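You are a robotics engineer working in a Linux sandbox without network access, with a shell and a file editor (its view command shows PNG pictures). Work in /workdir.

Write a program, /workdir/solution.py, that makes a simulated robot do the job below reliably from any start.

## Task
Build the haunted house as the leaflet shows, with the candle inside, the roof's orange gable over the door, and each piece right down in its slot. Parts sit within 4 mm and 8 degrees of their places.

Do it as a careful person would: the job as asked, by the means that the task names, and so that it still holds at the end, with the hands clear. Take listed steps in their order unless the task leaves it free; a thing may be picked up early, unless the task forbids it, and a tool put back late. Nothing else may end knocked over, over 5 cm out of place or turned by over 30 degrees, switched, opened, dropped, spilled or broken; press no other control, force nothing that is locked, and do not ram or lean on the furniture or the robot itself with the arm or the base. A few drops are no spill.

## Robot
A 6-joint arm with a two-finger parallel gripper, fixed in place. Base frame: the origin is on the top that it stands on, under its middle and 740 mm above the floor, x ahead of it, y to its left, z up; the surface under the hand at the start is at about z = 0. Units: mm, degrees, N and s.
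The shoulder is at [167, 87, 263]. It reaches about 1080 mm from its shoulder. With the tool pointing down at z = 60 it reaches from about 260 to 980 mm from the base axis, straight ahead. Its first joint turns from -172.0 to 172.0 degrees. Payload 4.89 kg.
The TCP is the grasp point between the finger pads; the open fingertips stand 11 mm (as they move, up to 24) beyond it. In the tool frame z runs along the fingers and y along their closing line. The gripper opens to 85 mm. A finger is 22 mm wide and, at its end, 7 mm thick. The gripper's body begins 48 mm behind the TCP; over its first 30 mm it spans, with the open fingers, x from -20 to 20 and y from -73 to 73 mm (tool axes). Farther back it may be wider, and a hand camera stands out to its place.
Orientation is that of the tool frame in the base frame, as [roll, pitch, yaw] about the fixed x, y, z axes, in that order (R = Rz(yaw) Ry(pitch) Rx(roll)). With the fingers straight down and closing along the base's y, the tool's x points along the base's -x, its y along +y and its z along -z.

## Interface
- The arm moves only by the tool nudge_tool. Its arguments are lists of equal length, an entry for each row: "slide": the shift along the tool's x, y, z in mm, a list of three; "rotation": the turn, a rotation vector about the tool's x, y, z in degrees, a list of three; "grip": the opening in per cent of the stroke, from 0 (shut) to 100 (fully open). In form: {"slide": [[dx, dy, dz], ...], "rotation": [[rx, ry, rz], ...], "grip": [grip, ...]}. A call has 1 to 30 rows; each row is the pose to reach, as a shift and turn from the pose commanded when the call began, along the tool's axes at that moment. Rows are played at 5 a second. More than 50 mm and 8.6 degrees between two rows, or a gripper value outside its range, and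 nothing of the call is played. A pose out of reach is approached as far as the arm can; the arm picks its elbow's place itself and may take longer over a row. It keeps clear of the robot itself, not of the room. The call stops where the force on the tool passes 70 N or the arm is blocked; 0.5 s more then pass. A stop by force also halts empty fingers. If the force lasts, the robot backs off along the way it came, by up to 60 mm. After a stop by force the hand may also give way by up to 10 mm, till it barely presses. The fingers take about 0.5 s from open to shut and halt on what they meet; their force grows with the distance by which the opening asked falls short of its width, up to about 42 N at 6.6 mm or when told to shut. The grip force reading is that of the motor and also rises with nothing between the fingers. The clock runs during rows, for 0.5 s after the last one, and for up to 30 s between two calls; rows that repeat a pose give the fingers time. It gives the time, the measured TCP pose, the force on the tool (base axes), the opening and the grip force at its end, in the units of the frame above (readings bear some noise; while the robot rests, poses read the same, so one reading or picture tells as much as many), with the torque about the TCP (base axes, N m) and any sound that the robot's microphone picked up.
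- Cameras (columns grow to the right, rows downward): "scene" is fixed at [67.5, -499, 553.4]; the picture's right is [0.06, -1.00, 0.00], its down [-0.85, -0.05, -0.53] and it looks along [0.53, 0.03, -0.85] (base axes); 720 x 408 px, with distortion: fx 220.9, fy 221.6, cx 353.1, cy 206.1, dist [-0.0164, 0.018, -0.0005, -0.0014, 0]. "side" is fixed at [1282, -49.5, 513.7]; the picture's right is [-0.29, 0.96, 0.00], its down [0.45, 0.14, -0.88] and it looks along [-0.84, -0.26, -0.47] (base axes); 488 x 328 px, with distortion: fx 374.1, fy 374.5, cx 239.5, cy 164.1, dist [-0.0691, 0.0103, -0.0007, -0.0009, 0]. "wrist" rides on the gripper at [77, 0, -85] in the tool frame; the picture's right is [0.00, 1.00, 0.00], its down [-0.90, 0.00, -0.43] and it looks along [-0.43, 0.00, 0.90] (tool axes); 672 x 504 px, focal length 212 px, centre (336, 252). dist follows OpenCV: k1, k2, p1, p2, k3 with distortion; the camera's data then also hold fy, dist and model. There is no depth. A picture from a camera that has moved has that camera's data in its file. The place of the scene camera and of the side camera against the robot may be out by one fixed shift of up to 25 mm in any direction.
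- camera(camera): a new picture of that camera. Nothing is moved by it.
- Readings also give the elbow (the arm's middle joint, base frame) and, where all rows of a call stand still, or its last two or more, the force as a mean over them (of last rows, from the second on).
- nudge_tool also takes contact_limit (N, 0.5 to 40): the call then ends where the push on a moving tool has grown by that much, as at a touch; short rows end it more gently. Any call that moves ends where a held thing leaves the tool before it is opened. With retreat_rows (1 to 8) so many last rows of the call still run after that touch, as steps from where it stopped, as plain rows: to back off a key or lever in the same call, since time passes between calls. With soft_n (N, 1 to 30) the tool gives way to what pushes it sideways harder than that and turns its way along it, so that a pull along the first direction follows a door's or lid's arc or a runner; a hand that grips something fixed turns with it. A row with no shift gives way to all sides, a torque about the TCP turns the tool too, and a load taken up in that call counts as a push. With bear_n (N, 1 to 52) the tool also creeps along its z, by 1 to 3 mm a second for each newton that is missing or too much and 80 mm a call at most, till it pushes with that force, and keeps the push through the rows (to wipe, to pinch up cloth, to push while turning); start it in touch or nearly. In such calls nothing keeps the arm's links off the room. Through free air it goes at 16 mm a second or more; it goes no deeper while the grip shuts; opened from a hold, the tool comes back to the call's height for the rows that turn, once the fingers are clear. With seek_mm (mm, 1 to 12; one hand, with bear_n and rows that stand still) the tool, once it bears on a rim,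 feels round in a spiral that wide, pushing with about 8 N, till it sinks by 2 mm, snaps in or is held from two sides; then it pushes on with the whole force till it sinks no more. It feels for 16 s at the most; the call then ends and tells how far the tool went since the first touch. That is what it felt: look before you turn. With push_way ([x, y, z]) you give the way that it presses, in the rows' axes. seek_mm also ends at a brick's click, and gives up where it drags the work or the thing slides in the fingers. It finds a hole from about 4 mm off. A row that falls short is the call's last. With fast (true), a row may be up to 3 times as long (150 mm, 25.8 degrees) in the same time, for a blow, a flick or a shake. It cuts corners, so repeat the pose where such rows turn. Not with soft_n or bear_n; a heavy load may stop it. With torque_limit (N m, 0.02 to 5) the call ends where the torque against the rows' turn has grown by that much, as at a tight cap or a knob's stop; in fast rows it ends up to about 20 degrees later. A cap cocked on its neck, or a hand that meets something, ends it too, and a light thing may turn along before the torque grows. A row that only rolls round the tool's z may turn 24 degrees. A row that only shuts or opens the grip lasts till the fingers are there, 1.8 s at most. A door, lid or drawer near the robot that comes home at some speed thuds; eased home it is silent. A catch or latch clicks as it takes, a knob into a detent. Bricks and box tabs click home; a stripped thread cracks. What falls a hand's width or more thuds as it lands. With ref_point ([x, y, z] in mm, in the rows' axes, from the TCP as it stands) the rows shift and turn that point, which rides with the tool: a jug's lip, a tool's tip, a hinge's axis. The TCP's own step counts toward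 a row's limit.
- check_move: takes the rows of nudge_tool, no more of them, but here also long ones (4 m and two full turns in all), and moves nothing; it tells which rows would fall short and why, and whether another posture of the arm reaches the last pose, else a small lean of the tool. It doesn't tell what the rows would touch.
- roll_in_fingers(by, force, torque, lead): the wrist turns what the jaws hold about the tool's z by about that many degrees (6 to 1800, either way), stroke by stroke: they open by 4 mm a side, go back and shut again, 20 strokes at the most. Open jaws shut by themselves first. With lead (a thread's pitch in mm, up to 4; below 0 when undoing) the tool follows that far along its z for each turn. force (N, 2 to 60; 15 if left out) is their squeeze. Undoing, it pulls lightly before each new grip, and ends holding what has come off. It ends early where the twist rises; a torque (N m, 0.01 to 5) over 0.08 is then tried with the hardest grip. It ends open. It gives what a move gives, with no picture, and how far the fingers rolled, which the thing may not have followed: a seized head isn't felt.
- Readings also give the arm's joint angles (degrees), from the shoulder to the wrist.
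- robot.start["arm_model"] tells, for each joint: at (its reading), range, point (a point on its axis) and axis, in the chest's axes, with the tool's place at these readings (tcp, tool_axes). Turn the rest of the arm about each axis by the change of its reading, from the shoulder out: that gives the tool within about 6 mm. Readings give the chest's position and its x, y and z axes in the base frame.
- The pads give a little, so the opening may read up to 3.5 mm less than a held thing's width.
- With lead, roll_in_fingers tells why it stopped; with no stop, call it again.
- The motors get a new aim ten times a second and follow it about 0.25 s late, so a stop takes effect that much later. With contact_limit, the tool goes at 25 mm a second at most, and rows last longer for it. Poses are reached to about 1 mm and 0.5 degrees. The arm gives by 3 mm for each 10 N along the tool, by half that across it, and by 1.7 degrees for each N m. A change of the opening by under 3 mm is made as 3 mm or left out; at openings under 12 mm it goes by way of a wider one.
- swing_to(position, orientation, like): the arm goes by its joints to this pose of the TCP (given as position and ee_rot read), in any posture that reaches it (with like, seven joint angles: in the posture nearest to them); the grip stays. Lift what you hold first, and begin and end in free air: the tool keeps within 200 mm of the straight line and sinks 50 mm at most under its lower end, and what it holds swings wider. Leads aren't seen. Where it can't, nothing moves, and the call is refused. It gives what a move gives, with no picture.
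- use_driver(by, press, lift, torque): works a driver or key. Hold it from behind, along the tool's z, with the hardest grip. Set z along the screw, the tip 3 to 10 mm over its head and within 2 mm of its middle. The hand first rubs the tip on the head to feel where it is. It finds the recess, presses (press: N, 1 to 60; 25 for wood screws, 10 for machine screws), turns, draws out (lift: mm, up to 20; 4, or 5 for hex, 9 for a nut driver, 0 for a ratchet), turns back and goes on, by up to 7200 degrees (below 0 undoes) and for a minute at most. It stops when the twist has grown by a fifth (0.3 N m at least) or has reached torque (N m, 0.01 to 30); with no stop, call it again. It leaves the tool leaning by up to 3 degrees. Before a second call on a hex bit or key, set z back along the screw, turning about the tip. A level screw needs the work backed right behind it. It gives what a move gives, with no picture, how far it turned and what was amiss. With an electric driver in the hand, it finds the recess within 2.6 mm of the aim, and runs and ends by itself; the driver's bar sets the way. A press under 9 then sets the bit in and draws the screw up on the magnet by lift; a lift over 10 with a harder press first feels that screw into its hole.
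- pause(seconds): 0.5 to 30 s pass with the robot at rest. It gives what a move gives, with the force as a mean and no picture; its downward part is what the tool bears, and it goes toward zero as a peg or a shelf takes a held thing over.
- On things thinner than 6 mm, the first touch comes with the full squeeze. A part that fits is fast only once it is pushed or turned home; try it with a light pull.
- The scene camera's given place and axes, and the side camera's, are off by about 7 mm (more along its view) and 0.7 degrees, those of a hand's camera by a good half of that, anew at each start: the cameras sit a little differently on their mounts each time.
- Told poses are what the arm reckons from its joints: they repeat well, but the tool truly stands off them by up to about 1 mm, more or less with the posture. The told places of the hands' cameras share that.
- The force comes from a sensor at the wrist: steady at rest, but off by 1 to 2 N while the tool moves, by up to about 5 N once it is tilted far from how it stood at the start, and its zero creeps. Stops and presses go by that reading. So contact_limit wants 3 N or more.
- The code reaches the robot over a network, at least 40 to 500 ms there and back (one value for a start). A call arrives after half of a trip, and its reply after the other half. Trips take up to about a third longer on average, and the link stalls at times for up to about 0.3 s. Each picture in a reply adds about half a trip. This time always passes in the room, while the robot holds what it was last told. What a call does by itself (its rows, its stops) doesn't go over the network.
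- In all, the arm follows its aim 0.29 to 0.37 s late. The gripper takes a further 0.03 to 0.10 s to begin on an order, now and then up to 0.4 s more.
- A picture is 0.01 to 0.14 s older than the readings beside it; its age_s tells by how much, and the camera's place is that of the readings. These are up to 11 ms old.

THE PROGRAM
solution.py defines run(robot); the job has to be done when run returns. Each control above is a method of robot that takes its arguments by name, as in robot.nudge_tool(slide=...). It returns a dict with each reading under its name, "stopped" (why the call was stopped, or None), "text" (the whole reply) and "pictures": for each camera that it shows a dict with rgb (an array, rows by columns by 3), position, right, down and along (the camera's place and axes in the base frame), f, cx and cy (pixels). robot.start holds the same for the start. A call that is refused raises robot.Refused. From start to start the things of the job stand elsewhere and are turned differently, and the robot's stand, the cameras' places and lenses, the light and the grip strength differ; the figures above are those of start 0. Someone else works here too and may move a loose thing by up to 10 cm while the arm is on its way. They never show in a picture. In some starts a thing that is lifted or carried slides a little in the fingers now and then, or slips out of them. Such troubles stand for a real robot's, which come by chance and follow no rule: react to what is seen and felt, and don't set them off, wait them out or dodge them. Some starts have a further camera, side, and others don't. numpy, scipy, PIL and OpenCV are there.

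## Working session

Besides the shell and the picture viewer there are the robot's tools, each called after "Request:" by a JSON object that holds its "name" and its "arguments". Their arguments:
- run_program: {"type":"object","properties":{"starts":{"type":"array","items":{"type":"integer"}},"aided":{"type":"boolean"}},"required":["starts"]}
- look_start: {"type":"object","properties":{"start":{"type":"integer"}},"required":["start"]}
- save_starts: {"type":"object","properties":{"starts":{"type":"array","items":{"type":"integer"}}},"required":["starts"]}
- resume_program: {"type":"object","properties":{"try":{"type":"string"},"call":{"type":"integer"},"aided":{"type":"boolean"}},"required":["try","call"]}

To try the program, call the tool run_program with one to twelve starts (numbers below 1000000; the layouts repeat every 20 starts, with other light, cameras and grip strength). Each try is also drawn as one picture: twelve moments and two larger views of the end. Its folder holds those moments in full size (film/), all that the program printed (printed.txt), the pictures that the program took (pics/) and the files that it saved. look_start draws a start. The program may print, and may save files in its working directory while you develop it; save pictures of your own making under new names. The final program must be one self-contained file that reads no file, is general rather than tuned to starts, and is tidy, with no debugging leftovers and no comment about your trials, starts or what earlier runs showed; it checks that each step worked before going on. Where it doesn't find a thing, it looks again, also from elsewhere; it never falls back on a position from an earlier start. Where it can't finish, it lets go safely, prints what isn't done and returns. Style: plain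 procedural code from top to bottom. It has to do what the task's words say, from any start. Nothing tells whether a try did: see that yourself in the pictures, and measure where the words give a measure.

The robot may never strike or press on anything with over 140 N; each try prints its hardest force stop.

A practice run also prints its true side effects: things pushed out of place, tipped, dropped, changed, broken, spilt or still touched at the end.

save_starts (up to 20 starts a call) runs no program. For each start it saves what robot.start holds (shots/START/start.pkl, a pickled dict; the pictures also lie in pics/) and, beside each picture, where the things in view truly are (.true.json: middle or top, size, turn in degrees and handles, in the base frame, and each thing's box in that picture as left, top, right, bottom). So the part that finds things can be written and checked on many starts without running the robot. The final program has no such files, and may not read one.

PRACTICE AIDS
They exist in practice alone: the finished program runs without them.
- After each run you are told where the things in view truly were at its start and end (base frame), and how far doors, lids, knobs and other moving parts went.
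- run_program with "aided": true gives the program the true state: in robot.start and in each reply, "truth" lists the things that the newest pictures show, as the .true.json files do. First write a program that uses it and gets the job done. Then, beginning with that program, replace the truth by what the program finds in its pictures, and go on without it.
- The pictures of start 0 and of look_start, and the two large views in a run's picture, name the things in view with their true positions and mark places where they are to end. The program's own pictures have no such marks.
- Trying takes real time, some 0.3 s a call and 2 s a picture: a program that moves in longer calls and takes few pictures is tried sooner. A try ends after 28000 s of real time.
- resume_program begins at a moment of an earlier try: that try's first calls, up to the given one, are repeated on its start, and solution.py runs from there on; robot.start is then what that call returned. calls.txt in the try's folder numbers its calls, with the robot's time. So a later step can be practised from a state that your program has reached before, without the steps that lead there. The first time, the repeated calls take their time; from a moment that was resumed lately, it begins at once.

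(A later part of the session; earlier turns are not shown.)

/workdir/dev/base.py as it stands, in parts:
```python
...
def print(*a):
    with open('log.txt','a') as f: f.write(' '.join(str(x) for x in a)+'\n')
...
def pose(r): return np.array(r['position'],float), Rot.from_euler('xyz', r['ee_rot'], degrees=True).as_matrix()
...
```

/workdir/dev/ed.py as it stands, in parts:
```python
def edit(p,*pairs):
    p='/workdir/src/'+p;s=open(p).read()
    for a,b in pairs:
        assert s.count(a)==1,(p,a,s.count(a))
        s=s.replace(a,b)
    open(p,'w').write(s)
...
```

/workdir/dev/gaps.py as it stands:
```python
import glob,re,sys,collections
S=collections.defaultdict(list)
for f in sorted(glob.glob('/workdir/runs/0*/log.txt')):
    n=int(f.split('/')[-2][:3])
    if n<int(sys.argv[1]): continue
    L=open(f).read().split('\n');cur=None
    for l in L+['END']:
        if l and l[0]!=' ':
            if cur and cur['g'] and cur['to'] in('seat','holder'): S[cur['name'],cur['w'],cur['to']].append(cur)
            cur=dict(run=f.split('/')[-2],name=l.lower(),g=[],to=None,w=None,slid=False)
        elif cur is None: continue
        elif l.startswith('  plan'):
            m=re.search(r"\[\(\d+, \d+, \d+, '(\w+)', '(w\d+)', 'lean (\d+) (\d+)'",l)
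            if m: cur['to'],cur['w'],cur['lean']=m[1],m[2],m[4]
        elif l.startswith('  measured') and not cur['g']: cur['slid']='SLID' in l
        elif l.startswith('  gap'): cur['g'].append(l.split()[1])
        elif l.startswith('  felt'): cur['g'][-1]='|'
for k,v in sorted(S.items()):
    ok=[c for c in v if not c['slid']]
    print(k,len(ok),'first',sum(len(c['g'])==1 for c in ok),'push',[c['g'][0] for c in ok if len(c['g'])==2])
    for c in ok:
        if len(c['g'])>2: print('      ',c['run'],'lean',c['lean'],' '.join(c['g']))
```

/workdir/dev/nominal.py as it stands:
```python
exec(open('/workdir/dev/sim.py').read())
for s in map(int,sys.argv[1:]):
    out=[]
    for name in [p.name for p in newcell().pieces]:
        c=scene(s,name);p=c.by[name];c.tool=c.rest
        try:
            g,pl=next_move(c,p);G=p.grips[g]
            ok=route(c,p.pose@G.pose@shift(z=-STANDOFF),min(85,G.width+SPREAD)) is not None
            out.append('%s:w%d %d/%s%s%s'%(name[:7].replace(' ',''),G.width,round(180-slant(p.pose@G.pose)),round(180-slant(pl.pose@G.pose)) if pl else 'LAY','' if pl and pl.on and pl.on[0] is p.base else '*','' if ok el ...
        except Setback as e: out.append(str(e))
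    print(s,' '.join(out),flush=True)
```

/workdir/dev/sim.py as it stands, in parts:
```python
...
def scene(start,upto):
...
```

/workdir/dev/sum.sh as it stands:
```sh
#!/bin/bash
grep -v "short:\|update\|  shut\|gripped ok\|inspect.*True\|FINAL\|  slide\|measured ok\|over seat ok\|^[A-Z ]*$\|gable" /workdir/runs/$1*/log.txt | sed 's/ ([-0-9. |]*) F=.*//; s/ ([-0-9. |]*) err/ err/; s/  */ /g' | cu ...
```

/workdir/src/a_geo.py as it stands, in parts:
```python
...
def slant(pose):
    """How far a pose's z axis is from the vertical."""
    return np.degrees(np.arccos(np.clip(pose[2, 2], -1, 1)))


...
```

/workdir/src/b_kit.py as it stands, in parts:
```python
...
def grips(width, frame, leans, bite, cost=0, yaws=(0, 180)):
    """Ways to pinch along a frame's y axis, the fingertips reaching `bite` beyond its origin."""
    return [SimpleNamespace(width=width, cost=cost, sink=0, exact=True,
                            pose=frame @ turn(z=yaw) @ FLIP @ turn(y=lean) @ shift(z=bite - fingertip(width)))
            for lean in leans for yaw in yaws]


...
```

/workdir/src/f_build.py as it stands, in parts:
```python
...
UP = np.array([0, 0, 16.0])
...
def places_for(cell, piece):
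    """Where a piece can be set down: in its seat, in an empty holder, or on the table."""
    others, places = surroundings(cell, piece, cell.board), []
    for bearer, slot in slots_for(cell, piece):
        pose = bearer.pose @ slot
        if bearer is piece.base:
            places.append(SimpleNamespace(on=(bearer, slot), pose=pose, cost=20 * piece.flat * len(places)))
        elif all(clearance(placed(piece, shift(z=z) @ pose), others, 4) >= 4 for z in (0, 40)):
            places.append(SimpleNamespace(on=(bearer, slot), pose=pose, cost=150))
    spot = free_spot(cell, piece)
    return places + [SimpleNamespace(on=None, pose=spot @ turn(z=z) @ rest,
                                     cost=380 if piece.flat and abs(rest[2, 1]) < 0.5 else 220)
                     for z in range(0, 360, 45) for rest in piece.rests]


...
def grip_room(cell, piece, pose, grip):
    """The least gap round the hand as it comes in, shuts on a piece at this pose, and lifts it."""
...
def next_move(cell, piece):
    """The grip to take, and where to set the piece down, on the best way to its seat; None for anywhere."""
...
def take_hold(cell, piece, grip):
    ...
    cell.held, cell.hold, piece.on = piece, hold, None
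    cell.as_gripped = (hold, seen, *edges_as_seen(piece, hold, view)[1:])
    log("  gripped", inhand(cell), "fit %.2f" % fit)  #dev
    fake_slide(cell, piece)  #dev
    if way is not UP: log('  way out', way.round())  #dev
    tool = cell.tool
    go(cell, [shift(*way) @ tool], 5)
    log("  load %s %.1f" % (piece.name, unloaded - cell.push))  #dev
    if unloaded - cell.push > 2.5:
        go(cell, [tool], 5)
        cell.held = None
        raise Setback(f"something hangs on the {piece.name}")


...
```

Request:
{"name": "run_program", "arguments": {"starts": [300,302,303,305,312,318,327,331]}}

```text
start 300: the program ran to its end; ended at 1002 s after 598 calls; force stops 0; side effects: none; picture: runs/036_start300/film.png
truly, at the start (base frame, mm): house plinth middle [490.0, -254.0, 15.0], turned 180.0 degrees; door wall middle [705.0, -389.0, 80.0], turned 180.0 degrees; window wall middle [850.0, -389.0, 80.0], turned -180.0 degrees; side wall middle [705.0, -304.0, 45.0], turned 180.0 degrees; side wall middle [850.0, -304.0, 45.0], turned 180.0 degrees; flameless candle middle [533.0, -99.0, 29.0], turned 120.0 degrees; house roof middle [255.0, -359.0, 52.0], turned 180.0 degrees; chimney middle [736.0, -146.0, 29.0], turned 3.0 degrees; wooden bat middle [285.0, -214.0, 33.0], turned 180.0 degrees; tree trunk middle [115.0, -384.0, 55.0], turned 180.0 degrees; tree crown middle [115.0, -294.0, 68.0], turned -180.0 degrees; picket fence middle [680.0, -224.0, 33.0], turned 180.0 degrees; picket fence middle [775.0, -224.0, 33.0], turned 180.0 degrees; gravestone middle [865.0, -224.0, 33.0], turned 180.0 degrees; wooden ghost middle [190.0, -214.0, 40.0], turned 180.0 degrees; house board middle [490.0, -274.0, 9.0], turned 180.0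 degrees
truly, at the end (base frame, mm): house plinth middle [490.0, -255.0, 15.0], turned 180.0 degrees; door wall middle [530.0, -242.0, 86.0], turned 180.0 degrees; window wall middle [530.0, -318.0, 86.0], turned 180.0 degrees; side wall middle [487.0, -280.0, 63.0], turned 90.0 degrees; side wall middle [573.0, -280.0, 63.0], turned 90.0 degrees; flameless candle middle [530.0, -280.0, 38.0], turned 111.0 degrees; house roof middle [530.0, -280.0, 130.0], turned 180.0 degrees; chimney middle [530.0, -316.0, 189.0], turned 0.0 degrees; wooden bat middle [530.0, -240.0, 191.0], turned 180.0 degrees; tree trunk middle [411.0, -290.0, 61.0], turned 180.0 degrees; tree crown middle [411.0, -290.0, 86.0], turned 90.0 degrees; picket fence middle [482.0, -187.0, 39.0], turned 0.0 degrees; picket fence middle [578.0, -187.0, 39.0], turned 179.0 degrees; gravestone middle [390.0, -188.0, 39.0], turned 180.0 degrees; wooden ghost middle [430.0, -220.0, 46.0], turned -180.0 degrees; house board middle [490.0, -274.0, 9.0], turned -180.0 degrees
The house is built.

start 302: the program ran to its end; ended at 1107 s after 621 calls; force stops 0; side effects: none; picture: runs/036_start302/film.png
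truly, at the start (base frame, mm): house plinth middle [491.0, 61.0, 15.0], turned -135.0 degrees; door wall middle [738.0, 117.0, 80.0], turned -135.0 degrees; window wall middle [841.0, 220.0, 80.0], turned -135.0 degrees; side wall middle [678.0, 177.0, 45.0], turned -135.0 degrees; side wall middle [781.0, 280.0, 45.0], turned -135.0 degrees; flameless candle middle [536.0, 298.0, 32.0], turned -101.0 degrees; house roof middle [399.0, -180.0, 52.0], turned -135.0 degrees; chimney middle [748.0, 467.0, 11.0], turned -36.0 degrees; wooden bat middle [317.0, -56.0, 33.0], turned -135.0 degrees; tree trunk middle [317.0, -296.0, 55.0], turned -135.0 degrees; tree crown middle [254.0, -233.0, 68.0], turned -135.0 degrees; picket fence middle [604.0, 216.0, 33.0], turned -135.0 degrees; picket fence middle [671.0, 284.0, 33.0], turned -135.0 degrees; gravestone middle [735.0, 347.0, 33.0], turned -135.0 degrees; wooden ghost middle [250.0, -123.0, 40.0], turned -135.0 degrees; haunted house leaflet middle [696.0, -144.0, 133.0], turned -135.0 degrees
truly, at the end (base frame, mm): house plinth middle [491.0, 61.0, 15.0], turned -135.0 degrees; door wall middle [510.0, 98.0, 86.0], turned -135.0 degrees; window wall middle [564.0, 44.0, 86.0], turned -135.0 degrees; side wall middle [507.0, 41.0, 63.0], turned 135.0 degrees; side wall middle [568.0, 102.0, 63.0], turned 135.0 degrees; flameless candle middle [537.0, 71.0, 38.0], turned -157.0 degrees; house roof middle [537.0, 71.0, 130.0], turned -135.0 degrees; chimney middle [562.0, 46.0, 189.0], turned -135.0 degrees; wooden bat middle [509.0, 100.0, 191.0], turned -135.0 degrees; tree trunk middle [460.0, -20.0, 61.0], turned -135.0 degrees; tree crown middle [460.0, -20.0, 86.0], turned 135.0 degrees; picket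 fence middle [438.0, 103.0, 39.0], turned 45.0 degrees; picket fence middle [505.0, 171.0, 39.0], turned -135.0 degrees; gravestone middle [374.0, 36.0, 39.0], turned -135.0 degrees; wooden ghost middle [425.0, 42.0, 46.0], turned -135.0 degrees; house board middle [505.0, 47.0, 9.0], turned -135.0 degrees
The house is built.

start 303: the program ran to its end; ended at 1096 s after 635 calls; force stops 0; side effects: none; picture: runs/036_start303/film.png
truly, at the start (base frame, mm): house plinth middle [440.0, -304.0, 15.0], turned -180.0 degrees; door wall middle [655.0, -439.0, 80.0], turned 180.0 degrees; window wall middle [800.0, -439.0, 80.0], turned -180.0 degrees; side wall middle [655.0, -354.0, 45.0], turned 180.0 degrees; side wall middle [800.0, -354.0, 45.0], turned 180.0 degrees; flameless candle middle [490.0, -183.0, 32.0], turned -155.0 degrees; house roof middle [205.0, -409.0, 52.0], turned 180.0 degrees; chimney middle [737.0, -124.0, 23.0], turned -116.0 degrees; wooden bat middle [235.0, -264.0, 33.0], turned 180.0 degrees; tree trunk middle [65.0, -434.0, 55.0], turned 180.0 degrees; tree crown middle [65.0, -344.0, 68.0], turned -180.0 degrees; picket fence middle [630.0, -274.0, 33.0], turned 180.0 degrees; picket fence middle [725.0, -274.0, 33.0], turned 180.0 degrees; gravestone middle [815.0, -274.0, 33.0], turned 180.0 degrees; wooden ghost middle [140.0, -264.0, 40.0], turned 180.0 degrees; house board middle [440.0, -324.0, 9.0], turned 180.0 degrees
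truly, at the end (base frame, mm): house plinth middle [441.0, -305.0, 15.0], turned 180.0 degrees; door wall middle [481.0, -292.0, 86.0], turned -180.0 degrees; window wall middle [481.0, -367.0, 86.0], turned 180.0 degrees; side wall middle [438.0, -329.0, 63.0], turned 90.0 degrees; side wall middle [524.0, -329.0, 63.0], turned 90.0 degrees; flameless candle middle [481.0, -330.0, 38.0], turned 159.0 degrees; house roof middle [481.0, -330.0, 130.0], turned -180.0 degrees; chimney middle [481.0, -366.0, 189.0], turned -180.0 degrees; wooden bat middle [480.0, -289.0, 191.0], turned 180.0 degrees; tree trunk middle [362.0, -340.0, 61.0], turned -180.0 degrees; tree crown middle [362.0, -340.0, 86.0], turned 90.0 degrees; picket fence middle [433.0, -237.0, 39.0], turned 0.0 degrees; picket fence middle [528.0, -237.0, 39.0], turned 180.0 degrees; gravestone middle [341.0, -239.0, 39.0], turned -180.0 degrees; wooden ghost middle [381.0, -271.0, 46.0], turned 1.0 degrees; house board middle [440.0, -324.0, 9.0], turned 180.0 degrees
Setback: the roof is not in the fingers as it should be.
The house is built.

start 305: the program ran to its end; ended at 1091 s after 630 calls; force stops 0; side effects: none; picture: runs/036_start305/film.png
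truly, at the start (base frame, mm): house plinth middle [490.0, -304.0, 15.0], turned 180.0 degrees; door wall middle [705.0, -439.0, 80.0], turned 180.0 degrees; window wall middle [850.0, -439.0, 80.0], turned -180.0 degrees; side wall middle [705.0, -354.0, 45.0], turned 180.0 degrees; side wall middle [850.0, -354.0, 45.0], turned 180.0 degrees; flameless candle middle [614.0, -155.0, 30.0], turned 155.0 degrees; house roof middle [255.0, -409.0, 52.0], turned 180.0 degrees; chimney middle [931.0, -192.0, 23.0], turned -61.0 degrees; wooden bat middle [285.0, -264.0, 33.0], turned 180.0 degrees; tree trunk middle [115.0, -434.0, 55.0], turned 180.0 degrees; tree crown middle [115.0, -344.0, 68.0], turned -180.0 degrees; picket fence middle [680.0, -274.0, 33.0], turned 180.0 degrees; picket fence middle [775.0, -274.0, 33.0], turned 180.0 degrees; gravestone middle [865.0, -274.0, 33.0], turned 180.0 degrees; wooden ghost middle [190.0, -264.0, 40.0], turned 180.0 degrees; haunted house leaflet middle [490.0, -594.0, 133.0], turned -180.0 degrees
truly, at the end (base frame, mm): house plinth middle [490.0, -304.0, 15.0], turned 180.0 degrees; door wall middle [530.0, -291.0, 86.0], turned -180.0 degrees; window wall middle [530.0, -367.0, 86.0], turned -180.0 degrees; side wall middle [487.0, -329.0, 63.0], turned 90.0 degrees; side wall middle [573.0, -329.0, 63.0], turned 90.0 degrees; flameless candle middle [531.0, -329.0, 38.0], turned -162.0 degrees; house roof middle [530.0, -329.0, 130.0], turned -180.0 degrees; chimney middle [531.0, -365.0, 189.0], turned 0.0 degrees; wooden bat middle [530.0, -289.0, 191.0], turned -180.0 degrees; tree trunk middle [411.0, -338.0, 61.0], turned 180.0 degrees; tree crown middle [411.0, -338.0, 86.0], turned 90.0 degrees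; picket fence middle [483.0, -236.0, 39.0], turned 0.0 degrees; picket fence middle [578.0, -236.0, 39.0], turned 180.0 degrees; gravestone middle [390.0, -238.0, 39.0], turned 180.0 degrees; wooden ghost middle [431.0, -270.0, 46.0], turned -180.0 degrees; house board middle [490.0, -324.0, 9.0], turned 180.0 degrees
Setback: the crown slipped out of the fingers.
The house is built.

start 312: the program ran to its end; ended at 1192 s after 718 calls; force stops 0; side effects: none; picture: runs/036_start312/film.png
truly, at the start (base frame, mm): house plinth middle [455.0, 25.0, 15.0], turned -135.0 degrees; door wall middle [703.0, 82.0, 80.0], turned -135.0 degrees; window wall middle [805.0, 185.0, 80.0], turned -135.0 degrees; side wall middle [643.0, 142.0, 45.0], turned -135.0 degrees; side wall middle [745.0, 245.0, 45.0], turned -135.0 degrees; flameless candle middle [439.0, 223.0, 30.0], turned 178.0 degrees; house roof middle [343.0, -224.0, 52.0], turned -45.0 degrees; chimney middle [632.0, 313.0, 29.0], turned 107.0 degrees; wooden bat middle [282.0, -91.0, 33.0], turned -135.0 degrees; tree trunk middle [282.0, -332.0, 55.0], turned -135.0 degrees; tree crown middle [218.0, -268.0, 68.0], turned -135.0 degrees; picket fence middle [569.0, 181.0, 33.0], turned -135.0 degrees; picket fence middle [636.0, 248.0, 33.0], turned -135.0 degrees; gravestone middle [699.0, 312.0, 33.0], turned -135.0 degrees; wooden ghost middle [215.0, -158.0, 40.0], turned -135.0 degrees; haunted house leaflet middle [660.0, -179.0, 133.0], turned -135.0 degrees
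truly, at the end (base frame, mm): house plinth middle [456.0, 25.0, 15.0], turned -135.0 degrees; door wall middle [475.0, 62.0, 86.0], turned -135.0 degrees; window wall middle [529.0, 9.0, 86.0], turned -135.0 degrees; side wall middle [471.0, 5.0, 63.0], turned 135.0 degrees; side wall middle [532.0, 66.0, 63.0], turned 135.0 degrees; flameless candle middle [502.0, 36.0, 38.0], turned -158.0 degrees; house roof middle [502.0, 35.0, 130.0], turned -135.0 degrees; chimney middle [528.0, 10.0, 189.0], turned 45.0 degrees; wooden bat middle [474.0, 63.0, 191.0], turned -135.0 degrees; tree trunk middle [425.0, -56.0, 61.0], turned -135.0 degrees; tree crown middle [425.0, -56.0, 86.0], turned 135.0 degrees; picket fence middle [402.0, 67.0, 39.0], turned 45.0 degrees; picket fence middle [470.0, 135.0, 39.0], turned -135.0 degrees; gravestone middle [338.0, 1.0, 39.0], turned -135.0 degrees; wooden ghost middle [390.0, 7.0, 46.0], turned -135.0 degrees; house board middle [470.0, 11.0, 9.0], turned -135.0 degrees
Setback: the left wall slipped out of the fingers.
The house is built.

start 318: the program ran to its end; ended at 1016 s after 628 calls; force stops 0; side effects: none; picture: runs/036_start318/film.png
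truly, at the start (base frame, mm): house plinth middle [490.0, -254.0, 15.0], turned 180.0 degrees; door wall middle [705.0, -389.0, 80.0], turned 180.0 degrees; window wall middle [850.0, -389.0, 80.0], turned -180.0 degrees; side wall middle [705.0, -304.0, 45.0], turned 180.0 degrees; side wall middle [850.0, -304.0, 45.0], turned 180.0 degrees; flameless candle middle [610.0, -101.0, 30.0], turned 111.0 degrees; house roof middle [255.0, -359.0, 52.0], turned 180.0 degrees; chimney middle [952.0, -226.0, 23.0], turned -83.0 degrees; wooden bat middle [285.0, -214.0, 33.0], turned 180.0 degrees; tree trunk middle [115.0, -384.0, 55.0], turned 180.0 degrees; tree crown middle [115.0, -294.0, 68.0], turned -180.0 degrees; picket fence middle [680.0, -224.0, 33.0], turned 180.0 degrees; picket fence middle [775.0, -224.0, 33.0], turned 180.0 degrees; gravestone middle [865.0, -224.0, 33.0], turned 180.0 degrees; wooden ghost middle [190.0, -214.0, 40.0], turned 180.0 degrees; house board middle [490.0, -274.0, 9.0], turned 180.0 degrees
truly, at the end (base frame, mm): house plinth middle [490.0, -254.0, 15.0], turned -180.0 degrees; door wall middle [530.0, -242.0, 86.0], turned -180.0 degrees; window wall middle [530.0, -317.0, 86.0], turned -180.0 degrees; side wall middle [487.0, -280.0, 63.0], turned 90.0 degrees; side wall middle [573.0, -279.0, 63.0], turned 90.0 degrees; flameless candle middle [530.0, -279.0, 38.0], turned 99.0 degrees; house roof middle [530.0, -280.0, 130.0], turned 180.0 degrees; chimney middle [529.0, -316.0, 189.0], turned -180.0 degrees; wooden bat middle [530.0, -240.0, 191.0], turned -180.0 degrees; tree trunk middle [411.0, -290.0, 61.0], turned -180.0 degrees; tree crown middle [411.0, -289.0, 86.0], turned 90.0 degrees; picket fence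 middle [482.0, -187.0, 39.0], turned 0.0 degrees; picket fence middle [578.0, -187.0, 39.0], turned -180.0 degrees; gravestone middle [390.0, -189.0, 39.0], turned 180.0 degrees; wooden ghost middle [430.0, -221.0, 46.0], turned -179.0 degrees; house board middle [490.0, -274.0, 9.0], turned 180.0 degrees
The house is built.

start 327: the program ran to its end; ended at 879 s after 583 calls; force stops 0; side effects: none; picture: runs/036_start327/film.png
truly, at the start (base frame, mm): house plinth middle [490.0, -254.0, 15.0], turned -180.0 degrees; door wall middle [705.0, -389.0, 80.0], turned 180.0 degrees; window wall middle [850.0, -389.0, 80.0], turned -180.0 degrees; side wall middle [705.0, -304.0, 45.0], turned 180.0 degrees; side wall middle [850.0, -304.0, 45.0], turned 180.0 degrees; flameless candle middle [595.0, -134.0, 32.0], turned -94.0 degrees; house roof middle [255.0, -359.0, 52.0], turned 180.0 degrees; chimney middle [822.0, -53.0, 23.0], turned 87.0 degrees; wooden bat middle [285.0, -214.0, 33.0], turned 180.0 degrees; tree trunk middle [115.0, -384.0, 55.0], turned 180.0 degrees; tree crown middle [115.0, -294.0, 68.0], turned -180.0 degrees; picket fence middle [680.0, -224.0, 33.0], turned 180.0 degrees; picket fence middle [775.0, -224.0, 33.0], turned 180.0 degrees; gravestone middle [865.0, -224.0, 33.0], turned 180.0 degrees; wooden ghost middle [190.0, -214.0, 40.0], turned 180.0 degrees; house board middle [490.0, -274.0, 9.0], turned 180.0 degrees
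truly, at the end (base frame, mm): house plinth middle [490.0, -254.0, 15.0], turned 180.0 degrees; door wall middle [530.0, -241.0, 86.0], turned 180.0 degrees; window wall middle [530.0, -317.0, 86.0], turned 180.0 degrees; side wall middle [487.0, -279.0, 63.0], turned 90.0 degrees; side wall middle [573.0, -279.0, 63.0], turned 90.0 degrees; flameless candle middle [530.0, -279.0, 38.0], turned -90.0 degrees; house roof middle [530.0, -279.0, 130.0], turned 180.0 degrees; chimney middle [529.0, -315.0, 189.0], turned 0.0 degrees; wooden bat middle [530.0, -239.0, 191.0], turned 180.0 degrees; tree trunk middle [411.0, -289.0, 61.0], turned 180.0 degrees; tree crown middle [410.0, -289.0, 86.0], turned 90.0 degrees; picket fence middle [482.0, -186.0, 39.0], turned 0.0 degrees; picket fence middle [578.0, -186.0, 39.0], turned -180.0 degrees; gravestone middle [390.0, -188.0, 39.0], turned -180.0 degrees; wooden ghost middle [430.0, -220.0, 46.0], turned 180.0 degrees; house board middle [490.0, -274.0, 9.0], turned 180.0 degrees
The house is built.

start 331: the program ran to its end; ended at 967 s after 608 calls; force stops 0; side effects: none; picture: runs/036_start331/film.png
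truly, at the start (base frame, mm): house plinth middle [440.0, -304.0, 15.0], turned -180.0 degrees; door wall middle [655.0, -439.0, 80.0], turned -180.0 degrees; window wall middle [800.0, -439.0, 80.0], turned -180.0 degrees; side wall middle [655.0, -354.0, 45.0], turned -180.0 degrees; side wall middle [800.0, -354.0, 45.0], turned -180.0 degrees; flameless candle middle [550.0, -178.0, 32.0], turned -44.0 degrees; house roof middle [185.0, -396.0, 52.0], turned -94.0 degrees; chimney middle [881.0, -187.0, 23.0], turned 77.0 degrees; wooden bat middle [235.0, -264.0, 33.0], turned -180.0 degrees; tree trunk middle [65.0, -434.0, 55.0], turned -180.0 degrees; tree crown middle [65.0, -344.0, 68.0], turned -180.0 degrees; picket fence middle [630.0, -274.0, 33.0], turned -180.0 degrees; picket fence middle [725.0, -274.0, 33.0], turned -180.0 degrees; gravestone middle [815.0, -274.0, 33.0], turned -180.0 degrees; wooden ghost middle [140.0, -264.0, 40.0], turned -180.0 degrees; house board middle [440.0, -324.0, 9.0], turned -180.0 degrees
truly, at the end (base frame, mm): house plinth middle [441.0, -304.0, 15.0], turned 180.0 degrees; door wall middle [481.0, -291.0, 86.0], turned 180.0 degrees; window wall middle [481.0, -367.0, 86.0], turned 180.0 degrees; side wall middle [438.0, -329.0, 63.0], turned 90.0 degrees; side wall middle [524.0, -329.0, 63.0], turned 90.0 degrees; flameless candle middle [481.0, -329.0, 38.0], turned -63.0 degrees; house roof middle [481.0, -329.0, 130.0], turned 180.0 degrees; chimney middle [481.0, -365.0, 189.0], turned 0.0 degrees; wooden bat middle [481.0, -289.0, 191.0], turned 180.0 degrees; tree trunk middle [362.0, -339.0, 61.0], turned -180.0 degrees; tree crown middle [362.0, -339.0, 86.0], turned 90.0 degrees; picket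 fence middle [433.0, -236.0, 39.0], turned 0.0 degrees; picket fence middle [529.0, -237.0, 39.0], turned 180.0 degrees; gravestone middle [341.0, -238.0, 39.0], turned 180.0 degrees; wooden ghost middle [381.0, -270.0, 46.0], turned -180.0 degrees; house board middle [440.0, -324.0, 9.0], turned 180.0 degrees
The house is built.
```

View /workdir/runs/036_start303/film.png

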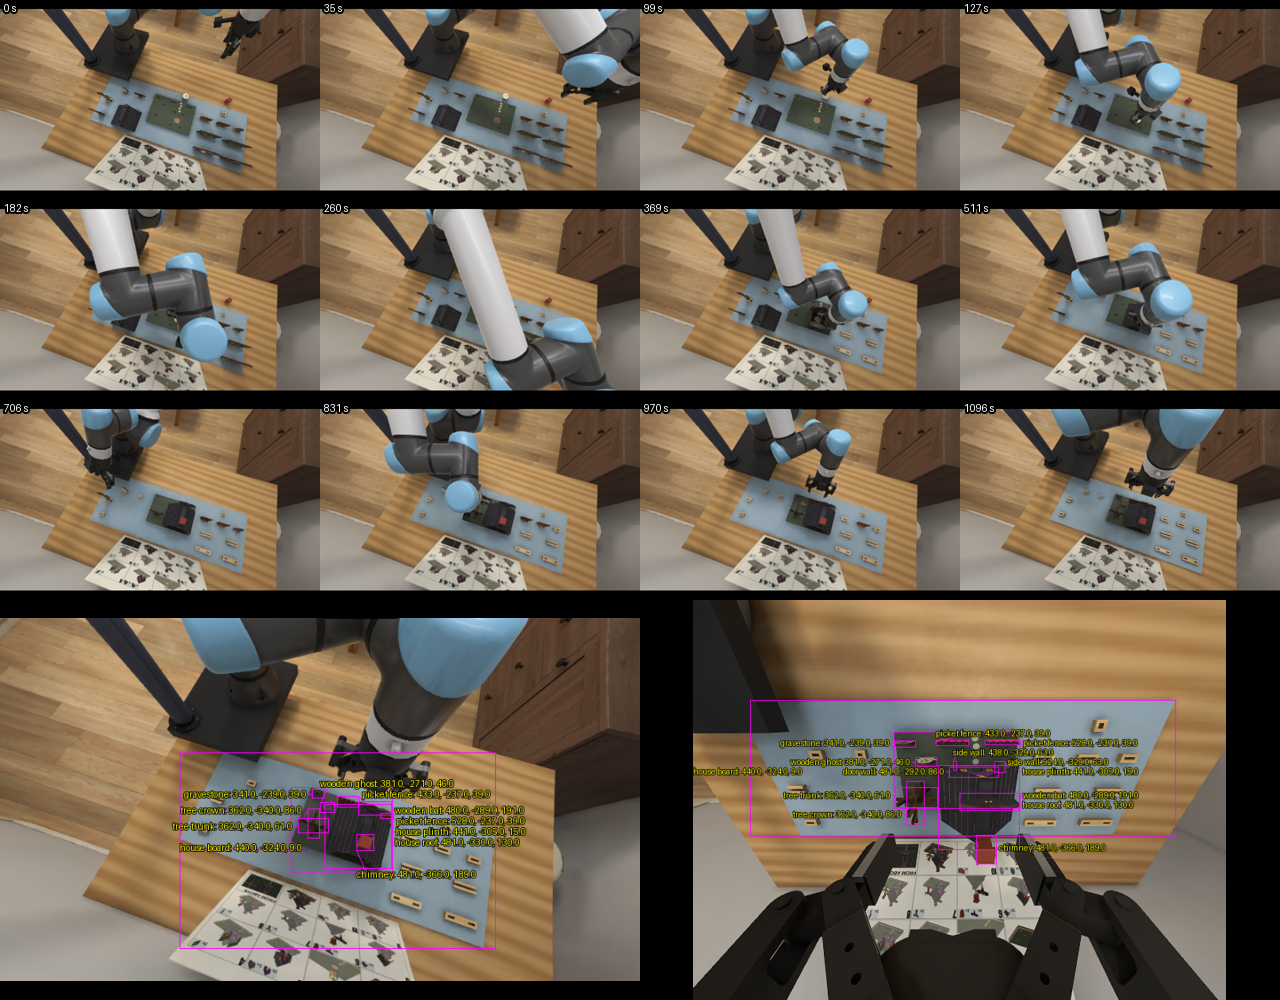

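```bash
cd /workdir; grep -v "short:" runs/036_start303/log.txt | grep -B8 -A14 "SETBACK" | cut -c1-170; grep -h "gripped" runs/036*/log.txt | awk '{print $NF}' | sort -n | head -30 | tr '\n' ' '; echo; for r in runs/03[2-6]*; do awk '/^[A-Z ]+$/{n=$0} /gripped/&&(n=="ROOF"||n=="CANDLE"||n=="CHIMNEY"){printf "%s:%s ",substr(n,1,2),$NF}' $r/log.txt; done | tr ' ' '\n' | sort | uniq -c | awk '{printf "%s(%s) ",$2,$1}'
```

```text
   update plinth 0.89 (0.1 0.0 0.0 | 0.0 0.0 -0.0) no truth
  confirm left wall fit 0.81 paint 0.29 plinth (0.3 -0.2 0.2 | 0.2 -0.0 -0.3) no truth
ROOF
  confirm roof fit 0.73 paint 0.82 loose (-0.6 0.1 0.5 | -0.1 0.0 0.1) no truth
   gable -1.0 151.64783 70.80647 29.537167
  plan roof tested 4 2 [(41, 7, 0, 'seat', 'w18', 'lean 0 0', 'room 8.0 8.0')]
  hover roof 0.78 (0.4 -0.6 -0.0 | -0.0 -0.0 0.0)
  shut F=[-0.1, 0.3, 0.3] w=18.0 g=44 off (-0.2 0.1 -0.3 | 0.1 -0.0 0.1)
SETBACK the roof is not in the fingers as it should be
   update plinth 0.85 (-0.2 0.2 0.0 | 0.0 0.0 -0.0) no truth
  inspect door wall 0.70 share 0.90 True no truth
  inspect window wall 0.68 share 1.29 True no truth
  inspect right wall 0.81 share 1.16 True no truth
  inspect left wall 0.74 share 1.12 True no truth
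ROOF
  confirm roof fit 0.74 paint 0.89 loose (-0.2 -51.7 -0.4 | 0.3 -0.3 -0.3) no truth
  confirm roof fit 0.75 paint 0.86 loose (-0.1 -0.0 0.7 | -0.3 -0.0 -0.2) no truth
   gable -1.0 96.173164 49.476814 23.863325
  plan roof tested 4 2 [(41, 53, 0, 'seat', 'w18', 'lean 0 0', 'room 8.0 8.0')]
  hover roof 0.73 (0.3 0.1 -0.0 | 0.0 -0.0 -0.0)
  shut F=[0.1, 0.4, -0.6] w=18.0 g=44 off (-0.2 0.5 0.2 | -0.2 -0.2 -0.1)
  gripped no truth fit 0.78
  load roof 2.2
0.44 0.44 0.44 0.45 0.48 0.50 0.50 0.50 0.51 0.52 0.52 0.52 0.53 0.53 0.54 0.54 0.54 0.55 0.56 0.56 0.56 0.57 0.58 0.58 0.58 0.58 0.58 0.58 0.59 0.59 
CA:0.50(2) CA:0.54(3) CA:0.55(1) CA:0.57(1) CA:0.58(2) CA:0.59(1) CA:0.60(2) CA:0.61(2) CA:0.62(3) CA:0.63(2) CA:0.64(6) CA:0.65(3) CA:0.66(4) CH:0.48(1) CH:0.49(1) CH:0.56(1) CH:0.57(1) CH:0.58(2) CH:0.59(2) CH:0.60(2) CH:0.61(5) CH:0.62(3) CH:0.63(1) CH:0.64(3) CH:0.65(3) CH:0.66(2) CH:0.67(7) CH:0.68(1) CH:0.69(1) CH:0.71(1) CH:0.72(2) CH:0.73(1) CH:0.74(1) CH:0.78(1) CH:0.80(1) CH:0.81(1) RO:0.48(1) RO:0.57(1) RO:0.61(3) RO:0.63(1) RO:0.65(1) RO:0.66(4) RO:0.67(1) RO:0.68(3) RO:0.69(1) RO:0.70(1) RO:0.71(2) RO:0.72(4) RO:0.73(2) RO:0.75(2) RO:0.76(1) RO:0.77(2) RO:0.78(1) RO:0.79(2) RO:0.80(2) RO:0.81(1) RO:0.82(1) 
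```

```bash
cd /workdir; cat runs/03[5-6]*/log.txt | grep "  load" | awk '{v=$NF; $NF=""; k=$0; n[k]++; s[k]+=v; if(!(k in mx)||v>mx[k])mx[k]=v; if(!(k in mn)||v<mn[k])mn[k]=v} END{for(k in n) printf "%s n=%d mean %.2f min %.1f max %.1f\n",k,n[k],s[k]/n[k],mn[k],mx[k]}'; python dev/gaps.py 36 | cut -c1-200; for s in 305 312; do dev/sum.sh 036_start$s 170 | grep -B2 -A16 SETBACK; done
```

```text
load ghost  n=18 mean 0.69 min 0.1 max 1.5
load door wall  n=14 mean 0.88 min 0.3 max 1.4
load left wall  n=22 mean 0.70 min -0.2 max 1.4
load right fence  n=15 mean 0.86 min 0.4 max 1.3
load window wall  n=23 mean 0.92 min -0.6 max 1.4
load right wall  n=26 mean 1.00 min 0.5 max 1.7
load bat  n=11 mean 0.73 min -0.2 max 1.4
load trunk  n=11 mean 0.82 min 0.4 max 1.5
load chimney  n=13 mean 0.92 min 0.2 max 1.7
load gravestone  n=17 mean 0.73 min 0.0 max 1.3
load roof  n=12 mean 1.70 min 1.2 max 2.3
load candle  n=14 mean 0.80 min 0.5 max 1.2
load left fence  n=11 mean 0.47 min -0.3 max 1.1
load crown  n=12 mean 0.73 min 0.2 max 1.3
('bat', 'w5', 'seat') 8 first 8 push []
('candle', 'w36', 'seat') 8 first 8 push []
('chimney', 'w24', 'seat') 8 first 6 push ['9.5', '9.7']
('crown', 'w5', 'seat') 8 first 7 push []
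       036_start305 lean 10 6.5 6.2 | 0.0
('door wall', 'w5', 'seat') 8 first 7 push ['9.7']
('ghost', 'w41', 'holder') 3 first 3 push []
('ghost', 'w5', 'holder') 3 first 3 push []
('ghost', 'w5', 'seat') 8 first 6 push ['14.2', '9.4']
('gravestone', 'w5', 'seat') 8 first 7 push ['9.8']
('left fence', 'w60', 'seat') 8 first 3 push ['9.6', '9.8', '9.6']
       036_start303 lean 15 9.8 11.0 | 9.6 11.3 9.5 10.3 11.4 9.9 -0.1
       036_start305 lean 15 9.9 11.4 | 0.2
('left wall', 'w5', 'holder') 1 first 0 push []
       036_start312 lean 45 11.6 11.4 | 12.0 -0.2
('left wall', 'w5', 'seat') 8 first 8 push []
('left wall', 'w77', 'holder') 1 first 0 push ['12.7']
('right fence', 'w60', 'seat') 8 first 3 push ['9.5', '10.9', '10.9', '10.0']
       036_start300 lean 15 9.4 11.1 | 9.0 -0.3
('right wall', 'w5', 'seat') 8 first 6 push []
       036_start318 lean 0 7.0 7.1 | -0.0
       036_start331 lean 0 6.5 6.3 | 0.0
('roof', 'w18', 'seat') 8 first 8 push []
('trunk', 'w5', 'seat') 8 first 6 push ['9.6']
       036_start318 lean 0 15.1 5.8 | -0.1
('window wall', 'w5', 'seat') 8 first 7 push ['9.5']
 stopped F=[-0.4, -0.2, 0.9] w=0.0 g=22 STOP stopped in row 12: the held thing left the tool; the commanded pose is now the measured one
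 SOUND ['heard: thud']
SETBACK the crown slipped out of the fingers
 search crown 75 [ 331. -339. 0.] [0.68, 0.68, 0.67, 0.67]
 confirm crown fit 0.75 paint 0.86 loose (-0.6 -0.2 0.5 | 0.1 0.3 -0.4) no truth
 confirm crown fit 0.75 paint 0.85 loose (0.1 0.2 -0.2 | -0.0 -0.1 -0.0) no truth
 plan crown tested 8 2 [(24, 2, 0, 'seat', 'w5', 'lean 10 10', 'room 8.0 8.0')]
 hover crown 0.78 (0.3 -0.5 -0.0 | -0.0 -0.0 0.0)
 gripped no truth fit 0.67
 load crown 0.9
 over seat no truth
 measured no truth
6.5 6.2 6.2  felt no truth
 over seat no truth
 measured no truth
0.0  confirm crown fit 0.65 paint 0.74 plinth (0.3 1.2 0.6 | 0.1 0.0 0.2) no truth
 confirm gravestone fit 0.83 paint 0.73 board (0.0 -0.5 0.0 | -0.2 -0.2 0.3) no truth
 plan gravestone tested 4 2 [(20, 0, 0, 'seat', 'w5', 'lean 0 0', 'room 8.0 6.2')]
 gripped no truth fit 0.71
 load left wall 0.4
 stopped F=[0.3, -0.5, 0.2] w=0.0 g=17 STOP stopped in row 5: the held thing left the tool; the commanded pose is now the measured one
SETBACK the left wall slipped out of the fingers
 search left wall 41 [715. 218. 0.] [0.78, 0.78, 0.78, 0.78]
 confirm left wall fit 0.76 paint 0.76 loose (-0.4 0.3 -0.0 | 0.2 -0.0 -0.2) no truth
 confirm left wall fit 0.77 paint 0.75 loose (0.1 -0.0 0.0 | 0.0 -0.0 0.0) no truth
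 plan left wall tested 314 6 [(54, 965, 13, 'holder', 'w77', 'lean 32 33', 'room 5.5 5.5'), (13, 67, 3, 'holder', 'w5', 'lean 60 30', 'room 7.5 7.5'), (3, 1, 0, 'seat', '
 hover left wall 0.77 (-0.2 0.0 -0.5 | 0.0 -0.0 -0.0)
 gripped no truth fit 0.72
 load left wall 0.9
 over seat no truth
 measured no truth
12.7 0.5  confirm left wall fit 0.69 paint 0.73 board (-0.2 0.3 -0.2 | -0.2 -0.3 -0.3) no truth
 plan left wall tested 91 4 [(54, 78, 8, 'holder', 'w5', 'lean 45 45', 'room 7.9 7.9'), (8, 0, 0, 'seat', 'w5', 'lean 0 0', 'room 8.0 8.0')]
 gripped no truth fit 0.64
 load left wall 0.6
 over seat no truth
 measured no truth
11.6 11.4 -0.5  felt no truth
```

```bash
cd /workdir; export OMP_NUM_THREADS=1 OPENBLAS_NUM_THREADS=1; cat > /tmp/e3.py <<'E'
exec(open('dev/ed.py').read())
edit('f_build.py',("unloaded - cell.push > 2.5","unloaded - cell.push > 3"),("cost=20 * piece.flat * len(places)","cost=50 * piece.flat * len(places)"))
E
python /tmp/e3.py; sed -i "s/'' if ok else '!NOROUTE'))/('' if ok else '!NOROUTE')+('~FLIP' if pl and pl.on and pl.on[0] is p.base and p.flat and not np.allclose(pl.on[1],p.seat) else '')))/" dev/nominal.py; (python dev/nominal.py 0 2 3 > /tmp/n1.txt 2>&1 &  python dev/nominal.py 5 12 > /tmp/n2.txt 2>&1; wait); cat /tmp/n1.txt /tmp/n2.txt; grep -h "plan right fence\|plan ghost\|plan left fence" runs/036_start30[023]/log.txt | cut -c1-200; python build.py; awk 'length>120{print FILENAME": "FNR": "length}' solution.py | wc -l
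```

```text
0 candle:w36 0/0 doorwa:w5 0/0 window:w5 0/0 rightw:w5 0/0 leftwa:w5 0/0 roof:w18 0/0 bat:w5 0/0 chimney:w20 26/60 trunk:w5 0/0 crown:w5 0/0 gravest:w5 0/0 ghost:w5 0/0 rightf:w60 15/15~FLIP leftfe:w60 15/15
2 candle:w36 0/0 doorwa:w5 0/0 window:w5 0/0 rightw:w5 0/0 leftwa:w5 0/0 roof:w18 0/0 bat:w5 0/0 chimney:w24 5/5* trunk:w5 0/0 crown:w5 0/0 gravest:w5 0/0 ghost:w5 20/20* rightf:w60 15/15~FLIP leftfe:w60 15/15
3 candle:w36 0/0 doorwa:w5 0/0 window:w5 0/0 rightw:w5 0/0 leftwa:w5 0/0 roof:w18 0/0 bat:w5 0/0 chimney:w24 5/5* trunk:w5 10/10 crown:w5 10/10 gravest:w5 0/0 ghost:w5 0/0 rightf:w60 15/15~FLIP leftfe:w60 15/15
5 candle:w36 0/0 doorwa:w5 0/0 window:w5 10/10 rightw:w5 0/0 leftwa:w5 0/0 roof:w18 0/0 bat:w5 0/0 chimney:w20 5/5* trunk:w5 0/0 crown:w5 0/0 gravest:w5 0/0 ghost:w5 0/0 rightf:w60 15/15~FLIP leftfe:w60 15/15
12 candle:w36 0/0 doorwa:w5 0/0 window:w5 0/0 rightw:w5 0/0 leftwa:w5 0/0 roof:w18 0/0 bat:w5 10/10 chimney:w24 26/60 trunk:w5 0/0 crown:w5 0/0 gravest:w5 0/0 ghost:w41 15/15* rightf:w60 15/15~FLIP leftfe:w60 15/15
  plan ghost tested 179 8 [(22, 2, 4, 'holder', 'w5', 'lean 10 10', 'room 8.0 8.0'), (4, 0, 0, 'seat', 'w5', 'lean 0 0', 'room 8.0 3.5')]
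  plan ghost tested 49 2 [(22, 0, 0, 'seat', 'w5', 'lean 0 0', 'room 8.0 3.5')]
  plan right fence tested 46 2 [(20, 214, 1, 'seat', 'w60', 'lean 15 15', 'room 7.0 5.5')]
  plan left fence tested 26 2 [(22, 215, 0, 'seat', 'w60', 'lean 15 15', 'room 8.0 5.5')]
  plan ghost tested 201 6 [(22, 219, 4, 'holder', 'w41', 'lean 15 15', 'room 8.0 8.0'), (4, 0, 0, 'seat', 'w5', 'lean 0 0', 'room 8.0 3.5')]
  plan ghost tested 55 2 [(22, 0, 0, 'seat', 'w5', 'lean 0 0', 'room 8.0 3.5')]
  plan right fence tested 45 2 [(20, 214, 1, 'seat', 'w60', 'lean 15 15', 'room 7.5 5.5')]
  plan left fence tested 25 2 [(22, 215, 0, 'seat', 'w60', 'lean 15 15', 'room 8.0 5.5')]
  plan ghost tested 462 9 [(22, 294, 1, 'seat', 'w5', 'lean 33 33', 'room 8.0 3.8')]
  plan right fence tested 45 2 [(20, 214, 1, 'seat', 'w60', 'lean 15 15', 'room 6.6 5.5')]
  plan left fence tested 25 2 [(22, 215, 0, 'seat', 'w60', 'lean 15 15', 'room 8.0 5.5')]
1658 lines
20
```

```bash
cd /workdir; export OMP_NUM_THREADS=1 OPENBLAS_NUM_THREADS=1; cat > /tmp/f.py <<'E'
exec(open('/workdir/dev/sim.py').read())
def log(*a): print(*a)
orig=places_for
for extra in (100,400):
    def places_for(c,p):
        P=orig(c,p);P[1].cost=extra;return P
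    for s in (0,3,2):
        c=scene(s,'right fence');c.tool=c.rest;print(extra,s,end=' ');next_move(c,c.by['right fence'])
c=scene(0,'right fence');p=c.by['right fence'];p.ways=[UP]
for g in range(len(p.grips)):
    G=p.grips[g]
    if G.width==60 and slant(p.pose@G.pose)>130: print(g,round(180-slant(p.pose@G.pose)),round(grip_room(c,p,p.pose,G),1),round(grip_room(c,p,c.plinth.pose@p.seat,G),1))
E
python /tmp/f.py | cut -c1-220
```

```text
100 0   plan right fence tested 85 2 [(20, 214, 1, 'seat', 'w60', 'lean 15 15', 'room 7.5 5.5')]
100 3   plan right fence tested 84 2 [(20, 214, 1, 'seat', 'w60', 'lean 15 15', 'room 7.5 5.5')]
100 2   plan right fence tested 84 2 [(20, 214, 1, 'seat', 'w60', 'lean 15 15', 'room 7.5 5.5')]
400 0   plan right fence tested 145 2 [(20, 211, 0, 'seat', 'w60', 'lean 45 45', 'room 7.8 3.4')]
400 3   plan right fence tested 142 2 [(20, 211, 0, 'seat', 'w60', 'lean 45 45', 'room 8.0 3.4')]
400 2   plan right fence tested 138 2 [(20, 211, 0, 'seat', 'w60', 'lean 45 45', 'room 8.0 3.4')]
168 0 6.8 1.1
169 0 6.8 -2.5
170 15 -16.1 -6.5
171 15 7.5 -24.2
172 30 -15.2 4.0
173 30 7.0 -7.2
174 45 7.8 3.4
175 45 6.0 -16.6
210 45 6.0 -16.6
211 45 7.8 3.4
212 30 7.0 -7.2
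213 30 -15.2 4.0
214 15 7.5 -24.2
215 15 -16.1 5.5
```

```bash
cd /workdir; for f in src/[a-f]*.py; do awk -v f=$f 'length>120 && !/#dev/{print f":"FNR": "$0}' $f; done; cat build.py
```

```text
src/b_kit.py:53:                 if 8 < right - left < 78 and contact > 1 and all(side.sum() > 6 or not side[::pad].any() for side in sides):
src/b_kit.py:67:                 ways.append(SimpleNamespace(width=width, sink=4, cost=cost + 100 * (not square), exact=square, pose=pose))
src/b_kit.py:135:                                 for stood in (np.eye(4), shift(-39, 0, 52) @ turn(y=90), shift(39, 0, 52) @ turn(y=-90))],
src/b_kit.py:147:                  + [grip for y in (-35, 35) for grip in grips(18, shift(0, y, 83) @ turn(z=90), range(-90, 91, 15), 2, 40)]
src/b_kit.py:158:                     rests=[turn(y=85.5) @ turn(z=z) for z in range(0, 360, 90)], also_found=[np.eye(4), np.eye(4), FLIP],
src/b_kit.py:159:                     base=roof, seat=shift(0, 36, 91.6), holders=[shift(-290, -95, HOLDER_TOP) @ turn(z=z) for z in (0, 90)],
src/b_kit.py:185:                           17, 0, 7, 0, 7, -8.4, 5, -11.4), [oval(x, z, 5, 7, 8) for x, z in ((-5, 41), (5, 41), (0, 31))],
src/b_kit.py:201:         piece.rests, piece.also_found = ([grounded(piece, way) for way in ways] for ways in (piece.rests, piece.also_found))
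src/c_vision.py:42:     return np.where(edges[:, 12] > 0, first * second < 0, np.maximum(first, second) > 0.12 * norm(eyes, axis=1)[:, None])
src/c_vision.py:153:     return *(moved(inv(view.gripper.pose) @ view.pose, local)[strength > 0] for local in (drawn, seen)), normals[strength > 0]
src/c_vision.py:158:     drawn, seen, normals = map(np.vstack, zip(*(edges_as_seen(view.gripper, view.gripper.pose, view) for view in views)))
src/c_vision.py:195:         excess = np.maximum(norm(across * u + down * v, axis=2) - norm(across * v - down * u, axis=2) - view.weakest / 3, 0)
src/c_vision.py:349:     poses[:, :3, 3] = random.uniform([-25, -1, -10], [25, 1, 12], (count, 3)) - turns.apply(random.choice(item.surface, count))
src/e_find.py:179:             pose, fit = max((pose, fit + trust), refine(piece, other_pose, views, others, ROCKING), key=lambda pair: pair[1])
src/e_find.py:196:         if rider.on is not None and rider.on[0] is piece and agreement(rider, pose @ rider.on[1], views, [piece]) < 0.25:
src/e_find.py:211:              if clearance(placed(piece, bearer.pose @ slot), surroundings(cell, cell.board, cell.plinth, bearer), 3) > -2]
src/f_build.py:14:         return min(150, norm((point[0] - cell.arm.shoulder)[:2]) - 150, *(distance_to(item, point)[0] for item in others))
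src/f_build.py:51:     slotted = piece.on is not None or any(gap_between(placed(piece, shift(z=z) @ piece.pose), [cell.board, cell.plinth], 5) < -4
src/f_build.py:72:     return min(clearance(placed(hand(round(width)), move @ tool), others, 8) for move in [np.eye(4), *lifting(way, 30)[1:]])
src/f_build.py:90:         least = min(least, max(lifting_room(cell, piece, tool, grip.width, way) for way in (piece.ways if picking else [UP])))
import sys,glob,re
dev='dev' in sys.argv
s=''.join(open(f).read() for f in sorted(glob.glob('/workdir/src/[a-y]_*.py')))
if dev: s+=open('/workdir/src/z_dev.py').read()+'ALL=[p.name for p in make_pieces(None)]\n'+''.join(a+'\n' for a in sys.argv[2:])
else: s=''.join(l for l in s.splitlines(True) if '#dev' not in l)
open('/workdir/solution.py','w').write(s);compile(s,'solution','exec');print(len(s.splitlines()),'lines')
```

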